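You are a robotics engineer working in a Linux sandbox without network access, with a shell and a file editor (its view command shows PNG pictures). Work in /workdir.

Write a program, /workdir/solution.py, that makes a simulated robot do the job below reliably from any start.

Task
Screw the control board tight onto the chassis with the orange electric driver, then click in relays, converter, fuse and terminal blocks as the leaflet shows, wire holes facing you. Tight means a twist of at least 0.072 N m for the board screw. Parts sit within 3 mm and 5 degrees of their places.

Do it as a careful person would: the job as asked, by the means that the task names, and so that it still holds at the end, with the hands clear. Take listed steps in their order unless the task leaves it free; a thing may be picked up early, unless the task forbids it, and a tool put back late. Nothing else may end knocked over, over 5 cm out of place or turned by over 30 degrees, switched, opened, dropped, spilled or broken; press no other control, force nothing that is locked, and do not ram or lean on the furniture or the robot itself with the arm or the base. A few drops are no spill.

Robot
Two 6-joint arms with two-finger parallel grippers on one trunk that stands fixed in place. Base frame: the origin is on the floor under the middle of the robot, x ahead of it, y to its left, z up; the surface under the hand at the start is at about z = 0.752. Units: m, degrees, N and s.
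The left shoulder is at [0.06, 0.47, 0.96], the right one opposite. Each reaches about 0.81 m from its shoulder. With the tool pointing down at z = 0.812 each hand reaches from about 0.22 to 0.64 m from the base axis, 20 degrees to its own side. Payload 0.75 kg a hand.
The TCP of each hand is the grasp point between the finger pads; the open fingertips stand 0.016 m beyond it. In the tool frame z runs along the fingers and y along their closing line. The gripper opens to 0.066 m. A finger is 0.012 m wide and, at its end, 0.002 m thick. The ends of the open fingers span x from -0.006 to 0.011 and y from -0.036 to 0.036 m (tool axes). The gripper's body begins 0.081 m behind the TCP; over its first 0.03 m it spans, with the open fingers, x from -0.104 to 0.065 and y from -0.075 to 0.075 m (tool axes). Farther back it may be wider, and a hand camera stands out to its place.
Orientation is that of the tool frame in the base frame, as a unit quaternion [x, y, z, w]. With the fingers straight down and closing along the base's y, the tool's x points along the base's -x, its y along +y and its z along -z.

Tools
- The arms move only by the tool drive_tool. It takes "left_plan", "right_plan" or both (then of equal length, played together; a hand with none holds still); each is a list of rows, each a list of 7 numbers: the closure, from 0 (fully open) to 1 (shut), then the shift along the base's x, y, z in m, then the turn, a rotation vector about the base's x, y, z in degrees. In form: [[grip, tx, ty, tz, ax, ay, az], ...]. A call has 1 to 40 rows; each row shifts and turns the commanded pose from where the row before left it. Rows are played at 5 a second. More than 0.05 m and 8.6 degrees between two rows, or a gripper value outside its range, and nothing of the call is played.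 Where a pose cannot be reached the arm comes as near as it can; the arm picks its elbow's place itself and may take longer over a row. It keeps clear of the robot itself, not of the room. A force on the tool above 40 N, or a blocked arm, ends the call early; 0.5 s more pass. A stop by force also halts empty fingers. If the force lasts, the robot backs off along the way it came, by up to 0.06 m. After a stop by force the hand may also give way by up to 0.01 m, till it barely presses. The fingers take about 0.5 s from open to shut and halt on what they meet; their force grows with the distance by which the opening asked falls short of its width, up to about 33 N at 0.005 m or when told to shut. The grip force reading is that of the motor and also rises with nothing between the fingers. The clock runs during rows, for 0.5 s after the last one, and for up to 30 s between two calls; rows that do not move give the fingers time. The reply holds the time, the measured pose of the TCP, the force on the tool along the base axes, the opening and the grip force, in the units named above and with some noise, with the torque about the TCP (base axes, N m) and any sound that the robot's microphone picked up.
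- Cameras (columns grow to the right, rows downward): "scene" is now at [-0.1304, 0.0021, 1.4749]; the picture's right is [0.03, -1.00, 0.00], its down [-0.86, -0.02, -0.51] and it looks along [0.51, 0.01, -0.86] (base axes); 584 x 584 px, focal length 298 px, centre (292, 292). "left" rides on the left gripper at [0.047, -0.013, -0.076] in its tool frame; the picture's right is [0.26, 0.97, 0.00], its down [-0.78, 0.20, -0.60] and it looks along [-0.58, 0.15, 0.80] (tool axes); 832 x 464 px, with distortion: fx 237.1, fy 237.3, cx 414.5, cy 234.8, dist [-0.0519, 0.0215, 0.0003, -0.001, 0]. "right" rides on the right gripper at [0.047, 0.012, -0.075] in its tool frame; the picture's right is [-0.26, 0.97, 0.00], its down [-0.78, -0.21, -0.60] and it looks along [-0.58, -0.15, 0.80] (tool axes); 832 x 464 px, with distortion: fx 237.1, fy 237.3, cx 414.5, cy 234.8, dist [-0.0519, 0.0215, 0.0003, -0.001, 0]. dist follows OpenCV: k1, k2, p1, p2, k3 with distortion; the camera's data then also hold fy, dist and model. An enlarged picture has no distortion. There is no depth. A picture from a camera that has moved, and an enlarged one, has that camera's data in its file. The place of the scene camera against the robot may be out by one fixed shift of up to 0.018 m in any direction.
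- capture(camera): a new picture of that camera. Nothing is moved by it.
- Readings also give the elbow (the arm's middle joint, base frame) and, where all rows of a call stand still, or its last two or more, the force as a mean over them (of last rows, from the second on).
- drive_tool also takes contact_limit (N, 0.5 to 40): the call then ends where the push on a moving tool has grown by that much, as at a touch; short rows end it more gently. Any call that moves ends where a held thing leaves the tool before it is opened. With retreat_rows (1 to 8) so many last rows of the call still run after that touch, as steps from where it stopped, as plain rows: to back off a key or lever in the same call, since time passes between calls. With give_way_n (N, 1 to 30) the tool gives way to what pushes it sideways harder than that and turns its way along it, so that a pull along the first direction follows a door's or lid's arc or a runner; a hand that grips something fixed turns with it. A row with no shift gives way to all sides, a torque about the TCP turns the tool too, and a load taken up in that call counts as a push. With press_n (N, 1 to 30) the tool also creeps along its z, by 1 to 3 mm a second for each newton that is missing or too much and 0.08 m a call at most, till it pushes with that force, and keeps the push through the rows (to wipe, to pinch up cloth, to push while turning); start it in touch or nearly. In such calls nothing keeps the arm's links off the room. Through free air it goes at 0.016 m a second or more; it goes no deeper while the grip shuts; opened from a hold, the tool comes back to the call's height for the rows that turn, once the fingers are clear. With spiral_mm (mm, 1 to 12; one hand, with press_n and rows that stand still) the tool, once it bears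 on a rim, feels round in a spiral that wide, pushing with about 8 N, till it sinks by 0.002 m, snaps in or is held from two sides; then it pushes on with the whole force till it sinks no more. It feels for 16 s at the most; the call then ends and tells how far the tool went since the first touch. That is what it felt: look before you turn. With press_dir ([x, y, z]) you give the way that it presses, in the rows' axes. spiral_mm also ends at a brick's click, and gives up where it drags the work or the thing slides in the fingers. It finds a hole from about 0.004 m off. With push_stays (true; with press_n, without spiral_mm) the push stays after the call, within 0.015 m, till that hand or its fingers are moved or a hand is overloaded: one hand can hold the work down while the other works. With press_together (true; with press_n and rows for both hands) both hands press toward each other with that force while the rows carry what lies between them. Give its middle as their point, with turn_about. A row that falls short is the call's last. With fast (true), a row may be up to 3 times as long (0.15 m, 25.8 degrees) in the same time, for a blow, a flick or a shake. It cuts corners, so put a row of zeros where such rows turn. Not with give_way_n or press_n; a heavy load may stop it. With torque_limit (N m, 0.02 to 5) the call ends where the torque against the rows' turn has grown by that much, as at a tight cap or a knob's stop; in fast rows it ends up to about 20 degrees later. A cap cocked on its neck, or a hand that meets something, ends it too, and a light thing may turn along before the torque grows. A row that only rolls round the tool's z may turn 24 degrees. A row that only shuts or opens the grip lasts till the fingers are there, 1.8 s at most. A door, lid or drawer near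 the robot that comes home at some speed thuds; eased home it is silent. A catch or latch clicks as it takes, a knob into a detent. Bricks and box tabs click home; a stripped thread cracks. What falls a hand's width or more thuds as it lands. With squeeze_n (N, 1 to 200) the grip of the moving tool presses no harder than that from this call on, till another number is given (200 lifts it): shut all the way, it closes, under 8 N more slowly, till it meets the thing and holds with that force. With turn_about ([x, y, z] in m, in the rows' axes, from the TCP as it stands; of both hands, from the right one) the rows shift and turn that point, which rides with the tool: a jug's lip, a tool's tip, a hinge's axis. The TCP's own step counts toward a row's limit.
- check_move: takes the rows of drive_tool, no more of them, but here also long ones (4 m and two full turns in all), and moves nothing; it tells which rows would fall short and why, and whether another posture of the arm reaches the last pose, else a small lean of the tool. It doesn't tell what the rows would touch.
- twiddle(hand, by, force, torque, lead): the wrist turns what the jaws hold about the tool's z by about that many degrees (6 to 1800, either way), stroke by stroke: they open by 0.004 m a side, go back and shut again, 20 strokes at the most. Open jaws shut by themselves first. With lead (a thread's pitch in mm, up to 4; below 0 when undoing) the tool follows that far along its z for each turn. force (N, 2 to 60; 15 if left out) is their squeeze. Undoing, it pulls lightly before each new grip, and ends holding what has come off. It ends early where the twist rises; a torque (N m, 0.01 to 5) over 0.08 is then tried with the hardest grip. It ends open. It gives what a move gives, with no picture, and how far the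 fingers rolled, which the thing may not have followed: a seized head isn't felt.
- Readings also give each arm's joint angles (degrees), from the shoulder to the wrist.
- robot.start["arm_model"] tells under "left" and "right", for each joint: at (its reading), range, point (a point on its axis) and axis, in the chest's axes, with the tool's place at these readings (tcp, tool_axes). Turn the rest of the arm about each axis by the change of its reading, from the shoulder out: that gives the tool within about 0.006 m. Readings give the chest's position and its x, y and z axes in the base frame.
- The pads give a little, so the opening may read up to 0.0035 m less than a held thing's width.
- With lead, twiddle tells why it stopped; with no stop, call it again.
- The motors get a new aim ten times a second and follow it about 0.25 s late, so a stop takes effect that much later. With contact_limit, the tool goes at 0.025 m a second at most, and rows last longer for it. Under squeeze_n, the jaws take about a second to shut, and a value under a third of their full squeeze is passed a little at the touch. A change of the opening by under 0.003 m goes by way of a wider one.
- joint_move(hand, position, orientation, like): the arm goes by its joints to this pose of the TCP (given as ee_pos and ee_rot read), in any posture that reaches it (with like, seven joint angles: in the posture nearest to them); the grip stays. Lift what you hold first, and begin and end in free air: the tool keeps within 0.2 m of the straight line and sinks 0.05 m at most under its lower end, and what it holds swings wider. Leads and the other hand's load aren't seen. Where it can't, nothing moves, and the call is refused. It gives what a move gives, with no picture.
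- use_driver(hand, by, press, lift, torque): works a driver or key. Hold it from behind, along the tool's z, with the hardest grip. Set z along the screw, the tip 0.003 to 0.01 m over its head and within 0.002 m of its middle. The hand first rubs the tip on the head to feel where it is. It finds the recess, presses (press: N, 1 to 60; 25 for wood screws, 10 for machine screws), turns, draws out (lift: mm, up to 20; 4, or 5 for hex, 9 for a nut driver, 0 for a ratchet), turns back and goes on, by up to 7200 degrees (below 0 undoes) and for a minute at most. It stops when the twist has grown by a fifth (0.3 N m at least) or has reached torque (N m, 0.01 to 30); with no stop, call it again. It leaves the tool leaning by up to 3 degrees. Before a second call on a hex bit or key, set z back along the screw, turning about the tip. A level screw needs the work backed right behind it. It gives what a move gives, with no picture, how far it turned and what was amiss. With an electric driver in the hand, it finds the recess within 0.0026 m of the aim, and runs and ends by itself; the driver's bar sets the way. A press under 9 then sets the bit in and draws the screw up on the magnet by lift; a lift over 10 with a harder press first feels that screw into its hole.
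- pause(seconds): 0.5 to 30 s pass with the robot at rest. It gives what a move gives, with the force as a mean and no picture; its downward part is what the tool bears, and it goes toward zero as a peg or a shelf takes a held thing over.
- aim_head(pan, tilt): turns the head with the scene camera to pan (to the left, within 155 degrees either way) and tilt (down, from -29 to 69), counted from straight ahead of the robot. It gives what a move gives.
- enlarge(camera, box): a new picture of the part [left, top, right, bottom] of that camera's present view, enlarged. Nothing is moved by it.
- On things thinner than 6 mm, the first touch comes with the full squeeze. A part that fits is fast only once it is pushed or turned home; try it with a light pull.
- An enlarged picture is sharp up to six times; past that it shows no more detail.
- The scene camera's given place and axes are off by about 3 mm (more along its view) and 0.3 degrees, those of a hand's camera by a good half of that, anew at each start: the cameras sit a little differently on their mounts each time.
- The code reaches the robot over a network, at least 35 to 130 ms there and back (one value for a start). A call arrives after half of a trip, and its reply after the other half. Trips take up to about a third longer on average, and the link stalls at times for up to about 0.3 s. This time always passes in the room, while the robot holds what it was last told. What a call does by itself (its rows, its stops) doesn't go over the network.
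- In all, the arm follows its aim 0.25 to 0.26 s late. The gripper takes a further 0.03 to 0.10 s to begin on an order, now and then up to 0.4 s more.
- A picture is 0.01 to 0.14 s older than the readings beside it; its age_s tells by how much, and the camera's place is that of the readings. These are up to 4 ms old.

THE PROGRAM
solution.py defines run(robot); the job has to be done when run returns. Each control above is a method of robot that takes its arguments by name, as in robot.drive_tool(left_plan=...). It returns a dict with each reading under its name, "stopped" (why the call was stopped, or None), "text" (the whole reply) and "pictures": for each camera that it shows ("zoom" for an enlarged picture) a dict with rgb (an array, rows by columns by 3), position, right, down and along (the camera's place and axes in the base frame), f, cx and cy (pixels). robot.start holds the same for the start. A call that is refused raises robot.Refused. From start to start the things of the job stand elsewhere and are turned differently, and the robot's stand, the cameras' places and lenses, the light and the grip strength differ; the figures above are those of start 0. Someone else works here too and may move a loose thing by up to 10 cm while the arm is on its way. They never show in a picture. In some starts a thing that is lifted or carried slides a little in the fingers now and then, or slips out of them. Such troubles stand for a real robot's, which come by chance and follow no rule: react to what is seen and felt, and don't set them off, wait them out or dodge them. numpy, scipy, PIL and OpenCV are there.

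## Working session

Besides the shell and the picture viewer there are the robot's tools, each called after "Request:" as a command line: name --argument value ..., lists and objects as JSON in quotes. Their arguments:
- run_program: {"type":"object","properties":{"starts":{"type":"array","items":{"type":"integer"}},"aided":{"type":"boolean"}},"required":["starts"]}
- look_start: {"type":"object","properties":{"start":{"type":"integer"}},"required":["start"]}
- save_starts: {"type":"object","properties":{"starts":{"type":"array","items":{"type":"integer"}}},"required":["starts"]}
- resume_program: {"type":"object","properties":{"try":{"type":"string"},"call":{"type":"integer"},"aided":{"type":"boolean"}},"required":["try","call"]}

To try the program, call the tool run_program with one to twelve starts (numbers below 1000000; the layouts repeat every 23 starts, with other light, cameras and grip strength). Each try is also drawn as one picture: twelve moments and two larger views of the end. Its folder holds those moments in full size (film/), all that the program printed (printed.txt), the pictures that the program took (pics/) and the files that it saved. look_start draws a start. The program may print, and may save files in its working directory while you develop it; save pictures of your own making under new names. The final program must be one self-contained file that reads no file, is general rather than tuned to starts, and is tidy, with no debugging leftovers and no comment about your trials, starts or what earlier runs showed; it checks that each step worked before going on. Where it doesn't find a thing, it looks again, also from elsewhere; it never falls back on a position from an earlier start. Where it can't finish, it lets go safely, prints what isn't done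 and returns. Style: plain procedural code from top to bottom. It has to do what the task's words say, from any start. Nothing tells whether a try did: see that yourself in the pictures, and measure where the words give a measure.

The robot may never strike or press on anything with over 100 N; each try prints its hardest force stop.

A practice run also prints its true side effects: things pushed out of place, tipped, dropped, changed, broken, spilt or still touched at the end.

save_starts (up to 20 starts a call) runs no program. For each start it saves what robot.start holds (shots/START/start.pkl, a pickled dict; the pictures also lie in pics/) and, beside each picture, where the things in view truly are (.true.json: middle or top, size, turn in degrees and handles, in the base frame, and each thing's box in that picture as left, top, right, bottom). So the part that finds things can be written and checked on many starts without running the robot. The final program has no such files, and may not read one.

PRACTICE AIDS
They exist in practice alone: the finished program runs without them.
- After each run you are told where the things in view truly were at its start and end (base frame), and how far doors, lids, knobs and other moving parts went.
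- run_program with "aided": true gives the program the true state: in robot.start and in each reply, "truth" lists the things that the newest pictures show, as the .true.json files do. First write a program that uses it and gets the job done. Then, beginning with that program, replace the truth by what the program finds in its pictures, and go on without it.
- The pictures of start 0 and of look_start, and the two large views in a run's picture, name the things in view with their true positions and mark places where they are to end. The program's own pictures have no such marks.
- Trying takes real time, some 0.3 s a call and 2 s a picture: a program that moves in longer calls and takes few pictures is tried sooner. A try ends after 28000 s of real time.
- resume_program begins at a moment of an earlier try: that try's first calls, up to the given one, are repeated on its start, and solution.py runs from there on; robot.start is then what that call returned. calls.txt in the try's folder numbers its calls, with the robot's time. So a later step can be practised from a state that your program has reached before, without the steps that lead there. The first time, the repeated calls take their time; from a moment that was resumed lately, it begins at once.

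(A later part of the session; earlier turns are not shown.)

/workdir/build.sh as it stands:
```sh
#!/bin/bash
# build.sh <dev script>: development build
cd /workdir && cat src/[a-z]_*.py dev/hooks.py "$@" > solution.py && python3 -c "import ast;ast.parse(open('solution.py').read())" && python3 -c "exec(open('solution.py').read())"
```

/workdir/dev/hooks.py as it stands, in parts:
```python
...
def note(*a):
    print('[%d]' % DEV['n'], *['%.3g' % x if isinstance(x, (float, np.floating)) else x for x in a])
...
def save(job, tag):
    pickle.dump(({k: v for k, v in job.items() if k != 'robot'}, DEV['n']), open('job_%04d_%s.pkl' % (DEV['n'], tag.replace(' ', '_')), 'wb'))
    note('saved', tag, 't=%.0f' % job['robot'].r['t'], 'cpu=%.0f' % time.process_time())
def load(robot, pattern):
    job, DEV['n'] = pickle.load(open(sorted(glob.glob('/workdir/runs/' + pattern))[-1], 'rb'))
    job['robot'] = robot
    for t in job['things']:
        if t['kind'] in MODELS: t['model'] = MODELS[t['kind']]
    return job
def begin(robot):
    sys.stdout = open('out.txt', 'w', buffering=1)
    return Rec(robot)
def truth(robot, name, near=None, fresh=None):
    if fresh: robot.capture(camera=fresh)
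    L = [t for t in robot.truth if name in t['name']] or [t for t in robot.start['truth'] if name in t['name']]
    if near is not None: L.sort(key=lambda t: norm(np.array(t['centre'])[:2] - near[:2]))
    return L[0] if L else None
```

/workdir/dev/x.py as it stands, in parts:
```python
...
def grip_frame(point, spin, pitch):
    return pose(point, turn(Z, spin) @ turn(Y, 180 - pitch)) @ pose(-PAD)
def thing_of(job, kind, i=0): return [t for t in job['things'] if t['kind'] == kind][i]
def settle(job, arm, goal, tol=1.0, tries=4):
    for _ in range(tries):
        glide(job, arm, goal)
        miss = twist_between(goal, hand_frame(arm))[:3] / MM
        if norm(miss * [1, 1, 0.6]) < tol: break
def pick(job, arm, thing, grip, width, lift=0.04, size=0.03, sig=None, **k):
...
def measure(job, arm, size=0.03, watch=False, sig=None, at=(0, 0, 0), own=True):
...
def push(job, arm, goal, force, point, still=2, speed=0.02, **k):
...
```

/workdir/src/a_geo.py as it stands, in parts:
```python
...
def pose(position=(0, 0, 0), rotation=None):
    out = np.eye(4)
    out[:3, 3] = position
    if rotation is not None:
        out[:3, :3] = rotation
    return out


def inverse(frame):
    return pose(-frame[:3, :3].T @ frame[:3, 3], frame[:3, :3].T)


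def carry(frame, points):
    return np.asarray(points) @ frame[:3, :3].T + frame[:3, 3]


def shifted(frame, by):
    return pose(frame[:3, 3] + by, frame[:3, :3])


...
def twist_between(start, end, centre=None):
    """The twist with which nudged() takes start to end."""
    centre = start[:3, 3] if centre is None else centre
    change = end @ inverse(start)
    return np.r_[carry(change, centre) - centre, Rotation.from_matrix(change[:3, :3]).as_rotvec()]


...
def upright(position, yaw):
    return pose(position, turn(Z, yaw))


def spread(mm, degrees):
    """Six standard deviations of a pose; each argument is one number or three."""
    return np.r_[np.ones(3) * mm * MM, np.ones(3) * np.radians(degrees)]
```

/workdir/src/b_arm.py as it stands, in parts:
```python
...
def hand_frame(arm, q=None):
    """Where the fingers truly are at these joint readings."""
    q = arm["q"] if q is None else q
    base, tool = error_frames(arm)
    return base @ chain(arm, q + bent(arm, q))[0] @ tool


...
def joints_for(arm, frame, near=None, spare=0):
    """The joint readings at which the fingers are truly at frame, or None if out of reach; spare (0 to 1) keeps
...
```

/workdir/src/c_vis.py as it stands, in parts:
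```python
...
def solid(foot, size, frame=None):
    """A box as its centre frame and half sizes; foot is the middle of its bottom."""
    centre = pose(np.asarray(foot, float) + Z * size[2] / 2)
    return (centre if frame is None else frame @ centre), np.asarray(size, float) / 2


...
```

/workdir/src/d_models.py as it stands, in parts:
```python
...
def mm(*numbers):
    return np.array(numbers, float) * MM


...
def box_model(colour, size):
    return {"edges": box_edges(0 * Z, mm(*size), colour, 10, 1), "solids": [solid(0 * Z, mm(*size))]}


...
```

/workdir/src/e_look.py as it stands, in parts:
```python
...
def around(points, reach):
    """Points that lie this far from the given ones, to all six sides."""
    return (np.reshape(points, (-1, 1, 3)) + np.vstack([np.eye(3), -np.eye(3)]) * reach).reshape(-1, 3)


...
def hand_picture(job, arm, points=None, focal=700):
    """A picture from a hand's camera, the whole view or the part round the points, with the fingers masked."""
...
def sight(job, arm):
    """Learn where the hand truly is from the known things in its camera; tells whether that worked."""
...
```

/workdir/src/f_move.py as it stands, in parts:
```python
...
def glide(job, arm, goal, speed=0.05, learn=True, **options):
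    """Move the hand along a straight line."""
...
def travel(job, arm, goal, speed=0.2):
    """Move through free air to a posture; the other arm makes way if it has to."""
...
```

View /workdir/view/a.png

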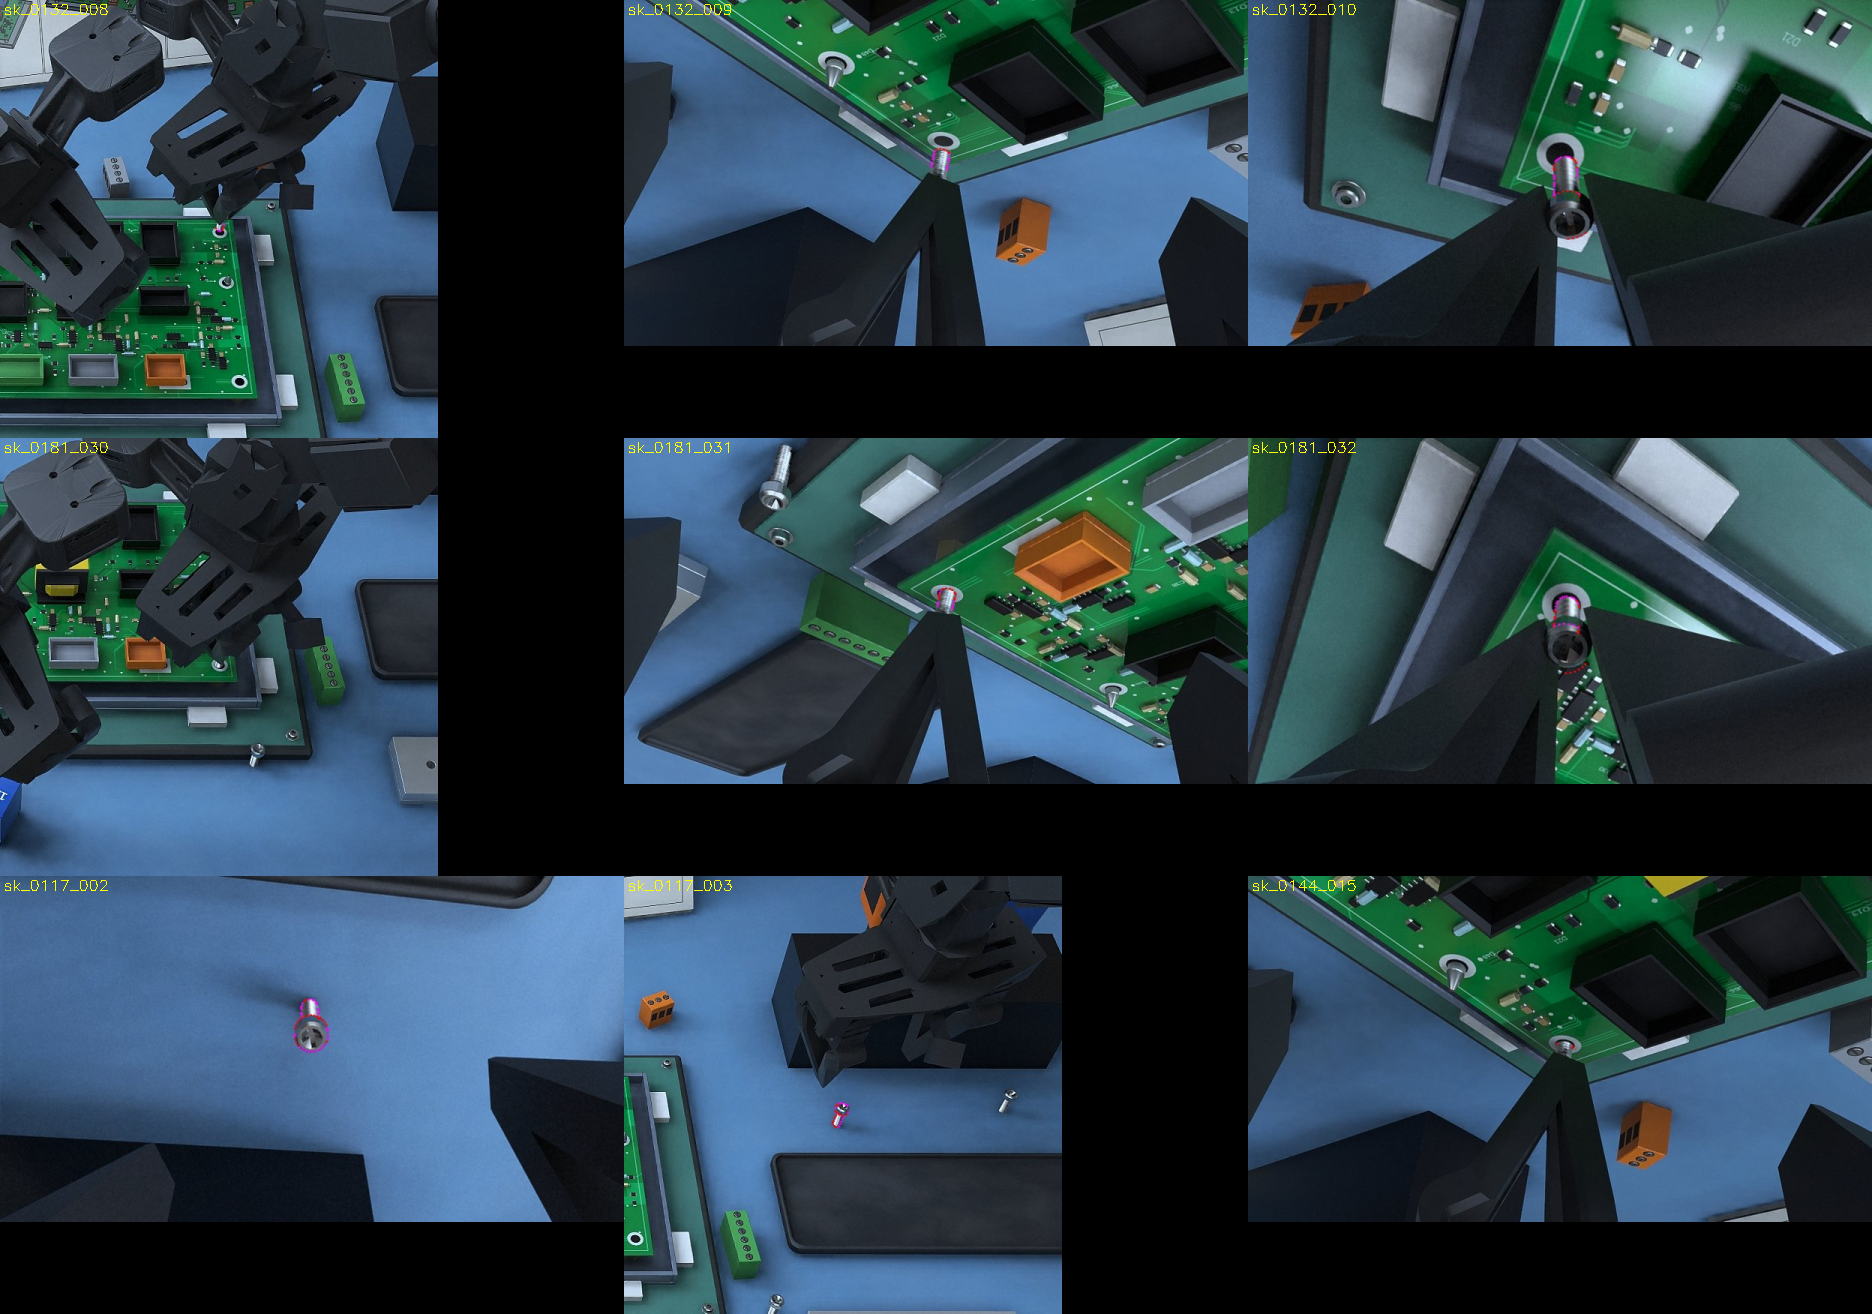

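```bash
cd /workdir && cat > dev/e10.py <<'E'

def run(robot):
    robot=begin(robot);job=load(robot,'014*/job_0154*.pkl');L,R=job['arms']
    board=thing_of(job,'board');d=thing_of(job,'driver');s=thing_of(job,'screw')
    ho=thing_of(job,'holder');ho['frame']=pose([0.5752,-0.3807,0.74]);ho['model']=box_model('black',(70,190,70));ho['model']['solids'].append(solid(mm(0,-43,0),mm(34,34,196)))
    h=carry(thing_of(job,'chassis')['frame'],mm(63,-100,19.6));s['frame']=pose(h-Z*.0115)
    g=grip_frame(mm(0,0,165),0,55)
    pick(job,R,d,g,0.052,0.02,0.08,spread((1,1,.3),(1,1,2)))
    glide(job,R,shifted(d['frame']@g,Z*.09));sight(job,R)
    measure(job,R,0.13,at=mm(0,0,100));note(truth(robot,'shaft'),truth(robot,'electric'))
    save(job,'lifted')
    top=h+Z*.0085;seat=upright(top,35)
    travel(job,R,joints_for(R,shifted(seat,Z*.025)@inverse(R['hold'])),0.12)
    glide(job,R,shifted(seat,Z*.008)@inverse(R['hold']));sight(job,R)
    measure(job,R,0.13,at=mm(0,0,100))
    measure(job,R,0.03,True,spread(0.7,0.3),mm(0,0,10),False)
    settle(job,R,shifted(seat,Z*.003)@inverse(R['hold']),0.7)
    f=measure(job,R,0.03,True,spread(0.7,0.3),mm(0,0,10),False);note('seat',twist_between(seat,f)/spread(1,1));save(job,'over')
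    for F in (1,5,10,15,15,20):
        r=push(job,R,shifted(seat,-Z*.003)@inverse(R['hold']),-Z*F,top,5)
        f=measure(job,R,0.03,True,spread(0.7,0.3),mm(0,0,10),False);note('seat',twist_between(seat,f)/spread(1,1),truth(robot,'board screw',h),(truth(robot,'shaft') or {}).get('now'))
    print(r['text'][:1500])
    glide(job,R,shifted(hand_frame(R),Z*.03));hand_picture(job,L,around(h,0.03),1100)
E
./build.sh dev/x.py dev/e10.py
```

```text
(no output)
```

Request:
resume_program --try "014_start0" --call 154 --aided true

```text
start 0: the program ran to its end; ended at 229 s after 46 calls; force stops 0; side effects: mount driver power is still touched; picture: runs/015_start0/film.png
truly, at the start (base frame, m): control board middle [0.374, 0.239, 0.775], turned -86.0 degrees; board screw middle [0.487, -0.31, 0.75], turned 18.0 degrees; board screw middle [0.313, -0.168, 0.75], turned 0.0 degrees; board screw middle [0.329, -0.235, 0.75], turned 98.0 degrees; board screw middle [0.499, -0.431, 0.75], turned 150.0 degrees; blue relay middle [0.425, 0.432, 0.757], turned 49.0 degrees; yellow relay middle [0.588, 0.327, 0.761], turned -63.0 degrees; yellow relay middle [0.499, 0.501, 0.757], turned -95.0 degrees; blue relay middle [0.273, -0.005, 0.757], turned 63.0 degrees; white converter middle [0.594, 0.108, 0.749], turned 131.0 degrees; red fuse carrier middle [0.702, 0.248, 0.753], turned -32.0 degrees; grey terminal block middle [0.561, -0.081, 0.751], turned -171.0 degrees; green terminal block middle [0.376, -0.221, 0.751], turned 4.0 degrees; orange terminal block middle [0.589, -0.192, 0.751], turned -65.0 degrees; control chassis middle [0.43, -0.05, 0.765], turned -90.0 degrees; electric cross screwdriver middle [0.574, -0.338, 0.899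], turned -90.0 degrees
truly, at the end (base frame, m): control board middle [0.429, -0.05, 0.785], turned -90.0 degrees; board screw middle [0.493, -0.15, 0.766], turned -82.0 degrees; blue relay middle [0.425, 0.432, 0.757], turned 49.0 degrees; yellow relay middle [0.588, 0.327, 0.761], turned -63.0 degrees; yellow relay middle [0.499, 0.501, 0.757], turned -95.0 degrees; blue relay middle [0.273, -0.005, 0.757], turned 63.0 degrees; white converter middle [0.594, 0.108, 0.749], turned 131.0 degrees; red fuse carrier middle [0.702, 0.248, 0.753], turned -32.0 degrees; grey terminal block middle [0.561, -0.081, 0.751], turned -171.0 degrees; green terminal block middle [0.376, -0.221, 0.751], turned 4.0 degrees; orange terminal block middle [0.589, -0.192, 0.751], turned -65.0 degrees; electric cross screwdriver middle [0.485, -0.153, 0.954], turned -54.0 degrees; way bar (green end pushed in: it drives in; red: o middle [0.483, -0.156, 0.903], slid to 0.005 (shut -0.005, open 0.005); control chassis middle [0.43, -0.05, 0.765], turned -90.0 degrees; electric cross screwdriver shaft middle [0.49, -0.152, 0.85], turned to -3273.1 degrees (shut 0.0, open 360.0); cross screwdriver middle [0.575, -0.424, 0.841], turned -90.0 degrees
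truly, parts that move: electric cross screwdriver shaft turns from 0 (shut) to 360 (open) degrees: -0 at the start, -3273.1 to -0 on the way, -3273.1 at the end; way bar (green end pushed in: it drives in; red: o slides from -5 (shut) to 5 (open) mm: 5 at the start, 5 to 5 on the way, 5 at the end
```

```bash
cd /workdir && ls -d runs/* | tail -1; cat $(ls -d runs/* | tail -1)/out.txt | grep -v pin | cut -c1-260; ls $(ls -d runs/* | tail -1) | grep sk_ | tr '\n' ' '
```

```text
runs/015_start0
[156] sight right 83 0.976 True [ 0.28 -0.1   0.07 -0.02  0.06 -0.03]
[158] thing 134 0.944 [-0.57 -0.15  0.02 -0.02 -0.01 -1.02]
[160] glide miss [-1.48  0.5  -0.74  0.09  0.11  0.15] [-2.3 -0.6  1.1]
[161] glide miss [-0.31 -0.24 -1.05  0.03  0.02  0.02] [-2.5 -0.9  0.8]
[162] opening 41.6 33 [ 0.12 -0.17 -1.18 -0.12  0.22  0.27]
[163] glide miss [-1.87  0.02 -7.62 -0.02  0.83  0.22] [ 1.4  1.1 -5.4]
[164] glide miss [-1.61  1.44 -4.41 -0.04  0.93  0.27] [ 0.8 -0.2 -4.7]
[165] sight right 0 0 False [ 0.  0.  0. -0.  0. -0.]
[167] load 177 0.922 in hand [ 0.67  0.13  0.47 -0.07 -2.23 -0.4 ] origin [ 6.36 -0.75 -0.77]
[167] {'name': 'electric cross screwdriver shaft', 'centre': [0.575, -0.338, 0.795], 'moves': 'turns', 'axis': [-0.01, 0.0, 1.0], 'pivot': [0.575, -0.338, 0.746], 'now': -0.0, 'shut_open': [0.0, 360.0]} {'name': 'electric cross screwdriver', 'centre': [0.573, 
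[167] saved lifted t=195 cpu=1
[169] glide miss [-0.75  0.06 -1.8  -0.5   0.34  0.28] [-0.1 -0.4 -1.2]
[170] sight right 48 0.787 True [-0.18  0.18  0.31  0.11 -0.04  0.05]
[172] load 200 0.873 in hand [ 0.05 -0.09 -0.1  -0.1   0.08  0.15] origin [-0.53  0.15  0.03]
[174] load 118 0.596 in hand [ 0.39 -0.4   0.11  0.01 -0.26 -0.12] origin [ 0.88 -0.21 -0.38]
[175] glide miss [ 0.11 -0.23 -1.94 -0.17  0.26  0.11] [ 0.6 -0.5 -2.5]
[176] glide miss [ 0.64 -0.31 -1.58  0.02  0.05 -0.08] [ 3.   2.5 -4.7]
[177] glide miss [-0.01 -0.52 -2.18 -0.1   0.29 -0.05] [ 1.1  0.2 -5.1]
[178] glide miss [-0.   -0.34 -1.65 -0.08  0.17  0.04] [ 2.6  1.1 -5.1]
[180] load 117 0.585 in hand [-0.63  0.21  0.31 -0.05  0.05  0.02] origin [0.2  0.54 0.31]
[180] seat [-0.32 -0.05  1.64 -0.08  0.24  0.07]
[180] saved over t=205 cpu=2
[181] push [-0. -0. -1.] [ 0.12 -0.36 -0.26 -0.37 -0.2   0.57] [-0.4 -0.4  2. ]
[183] load 143 0.73 in hand [-0.29  0.32 -0.32  0.01 -0.13 -0.08] origin [0.18 0.27 0.42]
[183] seat [ 0.31 -0.11 -2.84 -0.35 -0.35  0.61] {'name': 'board screw', 'centre': [0.493, -0.15, 0.77], 'size': [0.009, 0.009, 0.02], 'yaw': 3.0, 'tilt': 0, 'foot_top_z': [0.76, 0.78]} -0
[184] push [-0. -0. -5.] [ 1.01 -0.   -0.3   0.08 -0.2   0.12] [1.3 0.  4.4]
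[186] load 133 0.686 in hand [ 0.43  0.52 -0.56 -0.04  0.06 -0.03] origin [-1.02 -0.08 -0.  ]
[186] seat [ 0.01 -0.07 -3.3   0.05 -0.15  0.16] {'name': 'board screw', 'centre': [0.493, -0.15, 0.77], 'size': [0.009, 0.009, 0.02], 'yaw': 22.0, 'tilt': 0, 'foot_top_z': [0.76, 0.78]} -0
[187] push [ -0.  -0. -10.] [-0.24 -0.17 -2.2  -0.5  -0.06  0.51] [1.7 0.  8.3]
[189] load 131 0.682 in hand [-0.25  0.09 -0.22 -0.03  0.03 -0.02] origin [-0.14  0.01  0.33]
[189] seat [-0.37 -0.19 -4.86 -0.52 -0.03  0.54] {'name': 'board screw', 'centre': [0.493, -0.15, 0.768], 'size': [0.009, 0.009, 0.02], 'yaw': -165.0, 'tilt': 0, 'foot_top_z': [0.758, 0.778]} -0
[190] push [ -0.  -0. -15.] [-4.63 -2.81 -3.77 -0.24  0.54  0.02] [1.5 3.5 4.1]
[192] load 104 0.556 in hand [-0.09 -0.71  1.15 -0.15 -1.34  0.15] origin [ 3.99  2.64 -0.64]
[192] seat [-0.66 -0.19 -7.42  0.69 -0.43  0.04] {'name': 'board screw', 'centre': [0.493, -0.15, 0.766], 'size': [0.009, 0.009, 0.02], 'yaw': -162.0, 'tilt': 0, 'foot_top_z': [0.756, 0.776]} -0
[193] push [ -0.  -0. -15.] [-3.01 -2.1  -4.94 -1.59 -0.12  1.55] [-12.3 -10.3  30. ]
[195] load 111 0.6 in hand [-0.58 -0.79  0.42 -0.15 -0.92  0.14] origin [2.82 1.81 0.18]
[195] seat [-0.19 -0.38 -7.76 -0.89 -0.75  1.59] {'name': 'board screw', 'centre': [0.493, -0.15, 0.765], 'size': [0.009, 0.009, 0.02], 'yaw': -61.0, 'tilt': 0, 'foot_top_z': [0.755, 0.775]} -0
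[196] push [ -0.  -0. -20.] [-7.45 -5.06 -5.01 -0.98  0.81  0.21] [-1.   0.5 10.3]
[198] load 56 0.279 in hand [-0.55 -0.13  0.53 -0.14 -0.73  0.31] origin [1.89 2.29 0.04]
[198] seat [-5.6  -2.82 -7.96 -0.29  0.4   0.12] {'name': 'board screw', 'centre': [0.493, -0.15, 0.766], 'size': [0.009, 0.009, 0.02], 'yaw': -77.0, 'tilt': 0, 'foot_top_z': [0.756, 0.776]} -0
t: 226.2
left_ee_pos: [0.4015, -0.0478, 0.8683]
left_ee_rot: [0.424, 0.851, -0.153, 0.269]
left_contact_force: [0.1, 0.2, 0.4]
left_mean force: [-0.05, 0.21, 0.07]
left_ft_torque: [-0.01, 0.02, -0.04]
left_opening: 0.0659
left_finger_force: 0.0
left_joint angles: [56.7, 38.2, 0.0, 77.4, -0.9, 28.4, 4.4]
left_elbow: [0.187, 0.2758, 1.1592]
right_ee_pos: [0.4835, -0.1582, 0.9442]
right_ee_rot: [-0.271, 0.872, 0.117, 0.39]
right_contact_force: [-1.0, 0.5, 10.3]
right_mean force: [1.63, 2.44, 7.43]
right_ft_torque: [0.02, 0.11, 0.01]
right_opening: 0.0418
right_finger_force: 32.8
right_joint angles: [37.3, 12.8, 0.0, 109.8, -14.6, 9.7, 16.0]
right_elbow: [0.159, -0.3951, 1.239]
right joints allow a turn about the tool's z of: [160.0, -190.0]
chest position: [-0.0001, -0.0002, 0.9601]
chest axes: [[1.0, 0.0, 0.0001], [0.0, 1.0, 0.0], [-0.0001, 0.0, 1.0]]
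head pan, tilt: [0.1, 50.0]
[199] glide miss [-0.97 -1.7  -2.49 -0.3   0.35 -0.2 ] [ 1.   0.5 -4.9]
sk_0156_001.jpg sk_0158_002.jpg sk_0158_003.jpg sk_0165_004.jpg sk_0167_005.jpg sk_0167_006.jpg sk_0170_007.jpg sk_0172_008.jpg sk_0172_009.jpg sk_0174_010.jpg sk_0174_011.jpg sk_0180_012.jpg sk_0180_013.jpg sk_0183_014.jpg sk_0183_015.jpg sk_0186_016.jpg sk_0186_017.jpg sk_0189_018.jpg sk_0189_019.jpg sk_0192_020.jpg sk_0192_021.jpg sk_0195_022.jpg sk_0195_023.jpg sk_0198_024.jpg sk_0198_025.jpg 
```

```bash
cd /workdir; ls; wc -l src/*.py dev/*.py; cat build.sh; cat src/a_geo.py src/b_arm.py
```

```text
build.sh
dev
pics
runs
shots
solution.py
src
start0
view
   82 src/a_geo.py
  132 src/b_arm.py
  254 src/c_vis.py
   98 src/d_models.py
  192 src/e_look.py
  237 src/f_move.py
   18 src/z_run.py
   24 dev/all.py
   31 dev/ba.py
   31 dev/ba2.py
   83 dev/base.py
   27 dev/e1.py
   23 dev/e10.py
   21 dev/e2.py
   34 dev/e3.py
   39 dev/e4.py
   20 dev/e5.py
   17 dev/e6.py
   51 dev/e7.py
   23 dev/e8.py
   26 dev/e9.py
   49 dev/env.py
   24 dev/errm.py
   43 dev/fing.py
   48 dev/hooks.py
   25 dev/hooks0.py
   36 dev/kin.py
   23 dev/models0.py
   13 dev/mont.py
    9 dev/plot.py
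   15 dev/rec.py
   37 dev/util.py
   47 dev/x.py
 1832 total
#!/bin/bash
# build.sh <dev script>: development build
cd /workdir && cat src/[a-z]_*.py dev/hooks.py "$@" > solution.py && python3 -c "import ast;ast.parse(open('solution.py').read())" && python3 -c "exec(open('solution.py').read())"
import cv2
import numpy as np
from scipy.spatial.transform import Rotation

cv2.setNumThreads(1)

MM = 0.001
X, Y, Z = np.eye(3)


# ------------------------------------------------------------------ poses (4 x 4 matrices)

def turn(axis, degrees):
    """Rotation matrix about a unit axis."""
    x, y, z = axis
    k = np.array([[0, -z, y], [z, 0, -x], [-y, x, 0]])
    a = np.radians(degrees)
    return np.eye(3) + np.sin(a) * k + (1 - np.cos(a)) * (k @ k)


def pose(position=(0, 0, 0), rotation=None):
    out = np.eye(4)
    out[:3, 3] = position
    if rotation is not None:
        out[:3, :3] = rotation
    return out


def inverse(frame):
    return pose(-frame[:3, :3].T @ frame[:3, 3], frame[:3, :3].T)


def carry(frame, points):
    return np.asarray(points) @ frame[:3, :3].T + frame[:3, 3]


def shifted(frame, by):
    return pose(frame[:3, 3] + by, frame[:3, :3])


def nudged(frame, twist, centre=None):
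    """The frame shifted by twist[:3] and turned by twist[3:] (radians) about centre."""
    centre = frame[:3, 3] if centre is None else centre
    rotation = cv2.Rodrigues(np.array(twist[3:], float))[0]
    return pose(rotation @ (frame[:3, 3] - centre) + centre + twist[:3], rotation @ frame[:3, :3])


def twist_between(start, end, centre=None):
    """The twist with which nudged() takes start to end."""
    centre = start[:3, 3] if centre is None else centre
    change = end @ inverse(start)
    return np.r_[carry(change, centre) - centre, Rotation.from_matrix(change[:3, :3]).as_rotvec()]


def norm(vectors):
    return np.linalg.norm(vectors, axis=-1)


def unit(vectors):
    return vectors / np.maximum(norm(vectors), 1e-12)[..., None]


def wrap(degrees, period=360):
    return (degrees + period / 2) % period - period / 2


def yaw_of(frame):
    return np.degrees(np.arctan2(frame[1, 0] - frame[0, 1], frame[0, 0] + frame[1, 1]))


def lean_of(frame):
    return np.degrees(np.arccos(np.clip(frame[2, 2], -1, 1)))


def upright(position, yaw):
    return pose(position, turn(Z, yaw))


def spread(mm, degrees):
    """Six standard deviations of a pose; each argument is one number or three."""
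    return np.r_[np.ones(3) * mm * MM, np.ones(3) * np.radians(degrees)]


# ------------------------------------------------------------------ the arms
# Joint vectors are in degrees: heading, shoulder, elbow, forearm roll, wrist pitch, wrist roll.

UPPER_ARM, FOREARM, HAND = np.array([0.06, 0, 0.3]), 0.3, 0.19975
JOINT_LOW = np.array([-170, -60, 17, -170, -100, -172])
JOINT_HIGH = np.array([170, 69, 165, 170, 123, 172])
JOINT_SPARE = np.array([3, 2, 6, 5, 4, 5])
JOINT_STIFFNESS = np.radians([60, 300, 230, 80, 120, 20])       # N m for each degree
# How a hand truly lies against its readings: base twist, joint offsets, sag under gravity, tool twist.
ERROR_SIGMA = np.r_[spread(9, 0.4), np.radians([0.6, 1, 1, 2, 2, 3]), np.radians([1, 1.5, 0.6, 0.6]), spread(3, 0.7)]


def new_arm(name, side, start):
    return {"name": name, "side": side, "signs": np.array([-side, 1, 1, -side, 1, -side]),
            "shoulder": np.round(np.add(start["chest position"], start["arm_model"][name]["point"][1]), 3),
            "error": np.zeros(len(ERROR_SIGMA)), "doubt": np.diag(ERROR_SIGMA ** 2), "rest": np.eye(4),
            "bias": np.zeros((2, 6)), "aim": None, "in step": False, "grip": 0.0, "load": None, "gains": None}


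def chain(arm, q):
    """The tool frame, the six joint axes and a point on each of them."""
    waist = turn(Z, q[0])
    fore = waist @ turn(Y, q[1] + q[2])
    rolled = fore @ turn(Z, q[3])
    tool = rolled @ turn(Y, q[4]) @ turn(Z, q[5])
    elbow = arm["shoulder"] + waist @ turn(Y, q[1]) @ UPPER_ARM
    wrist = elbow + fore[:, 2] * FOREARM
    axes = np.array([Z, waist[:, 1], waist[:, 1], fore[:, 2], rolled[:, 1], tool[:, 2]])
    points = np.array([arm["shoulder"], arm["shoulder"], elbow, wrist, wrist, wrist])
    return pose(wrist + tool[:, 2] * HAND, tool), axes, points


def jacobian(arm, q, point=None):
    """Twist of a point on the hand for each radian of each joint."""
    tool, axes, points = chain(arm, q)
    return np.c_[np.cross(axes, (tool[:3, 3] if point is None else point) - points), axes].T


def gravity_levers(arm, q):
    """A measure of the arm's own weight on each joint."""
    tool, axes, points = chain(arm, q)
    elbow, wrist = points[2], points[3]
    levers = wrist + 0.09 * tool[:3, 2] - points
    levers[:3] += 0.8 * ((elbow + wrist) / 2 - points[:3])
    levers[1] += 0.6 * (elbow - points[1])
    return (levers[:, 0] * axes[:, 1] - levers[:, 1] * axes[:, 0]) * [0, 1, 1, 10, 10, 0]


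def bent(arm, q):
    error = arm["error"]
    return np.degrees(error[6:12] + np.r_[0, error[12:16], 0] * gravity_levers(arm, q))


def error_frames(arm):
    error = arm["error"]
    return nudged(np.eye(4), error[:6], arm["shoulder"]), nudged(np.eye(4), error[16:]) @ arm["rest"]


def hand_frame(arm, q=None):
    """Where the fingers truly are at these joint readings."""
    q = arm["q"] if q is None else q
    base, tool = error_frames(arm)
    return base @ chain(arm, q + bent(arm, q))[0] @ tool


def ideal_joints(arm, tool, near):
    wrist = tool[:3, 3] - tool[:3, 2] * HAND - arm["shoulder"]
    upper = norm(UPPER_ARM)
    fold = (wrist @ wrist - upper ** 2 - FOREARM ** 2) / (2 * upper * FOREARM)
    if abs(fold) > 1:
        return None
    fold, crook = np.arccos(fold), np.arctan2(UPPER_ARM[0], UPPER_ARM[2])
    rise = np.arctan2(norm(wrist[:2]), wrist[2]) - np.arctan2(FOREARM * np.sin(fold), upper + FOREARM * np.cos(fold))
    q = np.degrees([np.arctan2(wrist[1], wrist[0]), rise - crook, fold + crook])
    m = (turn(Z, q[0]) @ turn(Y, q[1] + q[2])).T @ tool[:3, :3]
    end = np.degrees([np.arctan2(m[1, 2], m[0, 2]), np.arccos(np.clip(m[2, 2], -1, 1)), np.arctan2(m[2, 1], -m[2, 0])])
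    flipped = wrap(end * [1, -1, 1] + [180, 0, 180])
    roll = 0 if near is None else near[3]
    return np.r_[q, end if abs(end[0] - roll) <= abs(flipped[0] - roll) else flipped]


def joints_for(arm, frame, near=None, spare=0):
    """The joint readings at which the fingers are truly at frame, or None if out of reach; spare (0 to 1) keeps
    some of each joint's range in hand."""
    base, tool = error_frames(arm)
    q = ideal_joints(arm, inverse(base) @ frame @ inverse(tool), near)
    if q is None:
        return None
    q = q - bent(arm, q - bent(arm, q))
    return q if np.all(np.minimum(q - JOINT_LOW, JOINT_HIGH - q) > spare * JOINT_SPARE) else None


def error_slope(arm):
    """The hand's twist for a change of each number of the arm's error."""
    frame, moves = hand_frame(arm), jacobian(arm, arm["q"])
    base = np.eye(6)
    base[:3, 3:] = np.cross(np.eye(3), frame[:3, 3] - arm["shoulder"]).T
    return np.hstack([base, moves, (moves * gravity_levers(arm, arm["q"]))[:, 1:5], np.kron(np.eye(2), frame[:3, :3])])


def learn_error(arm, seen, covariance):
    """Kalman update of the arm's error from one sighting of its true hand frame."""
    frame, slope = hand_frame(arm) @ inverse(arm["rest"]), error_slope(arm)
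    miss = twist_between(frame, seen)
    scatter = np.diag(spread(0.5, 0.15) ** 2)
    total = slope @ arm["doubt"] @ slope.T + 4 * covariance + scatter
    if miss @ np.linalg.solve(total, miss) > 60:
        return False
    gain = arm["doubt"] @ slope.T @ np.linalg.inv(total)
    arm["error"] = arm["error"] + gain @ miss
    arm["doubt"] = arm["doubt"] - gain @ slope @ arm["doubt"]
    rest = scatter @ np.linalg.solve(total, miss)
    arm["rest"] = inverse(frame) @ nudged(frame, rest)
    return True


def sharpen_joints(arm, q, tool):
    """Joint readings and the tool's reading are both rounded; together they tell more."""
    grain = spread(0.1, 0.035)
    rows = np.vstack([jacobian(arm, q) / grain[:, None], np.eye(6) / np.radians(0.05)])
    miss = np.r_[twist_between(chain(arm, q)[0], tool) / grain, np.zeros(6)]
    return q + np.degrees(np.linalg.lstsq(rows, miss, rcond=None)[0])


def take_readings(job, reply):
    for arm in job["arms"]:
        name = arm["name"]
        tool = pose(reply[name + "_ee_pos"], Rotation.from_quat(reply[name + "_ee_rot"]).as_matrix())
        arm["q"] = sharpen_joints(arm, np.delete(reply[name + "_joint angles"], 2) * arm["signs"], tool)
        arm["opening"], arm["force"] = reply[name + "_opening"], np.array(reply[name + "_contact_force"])
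    return reply
```

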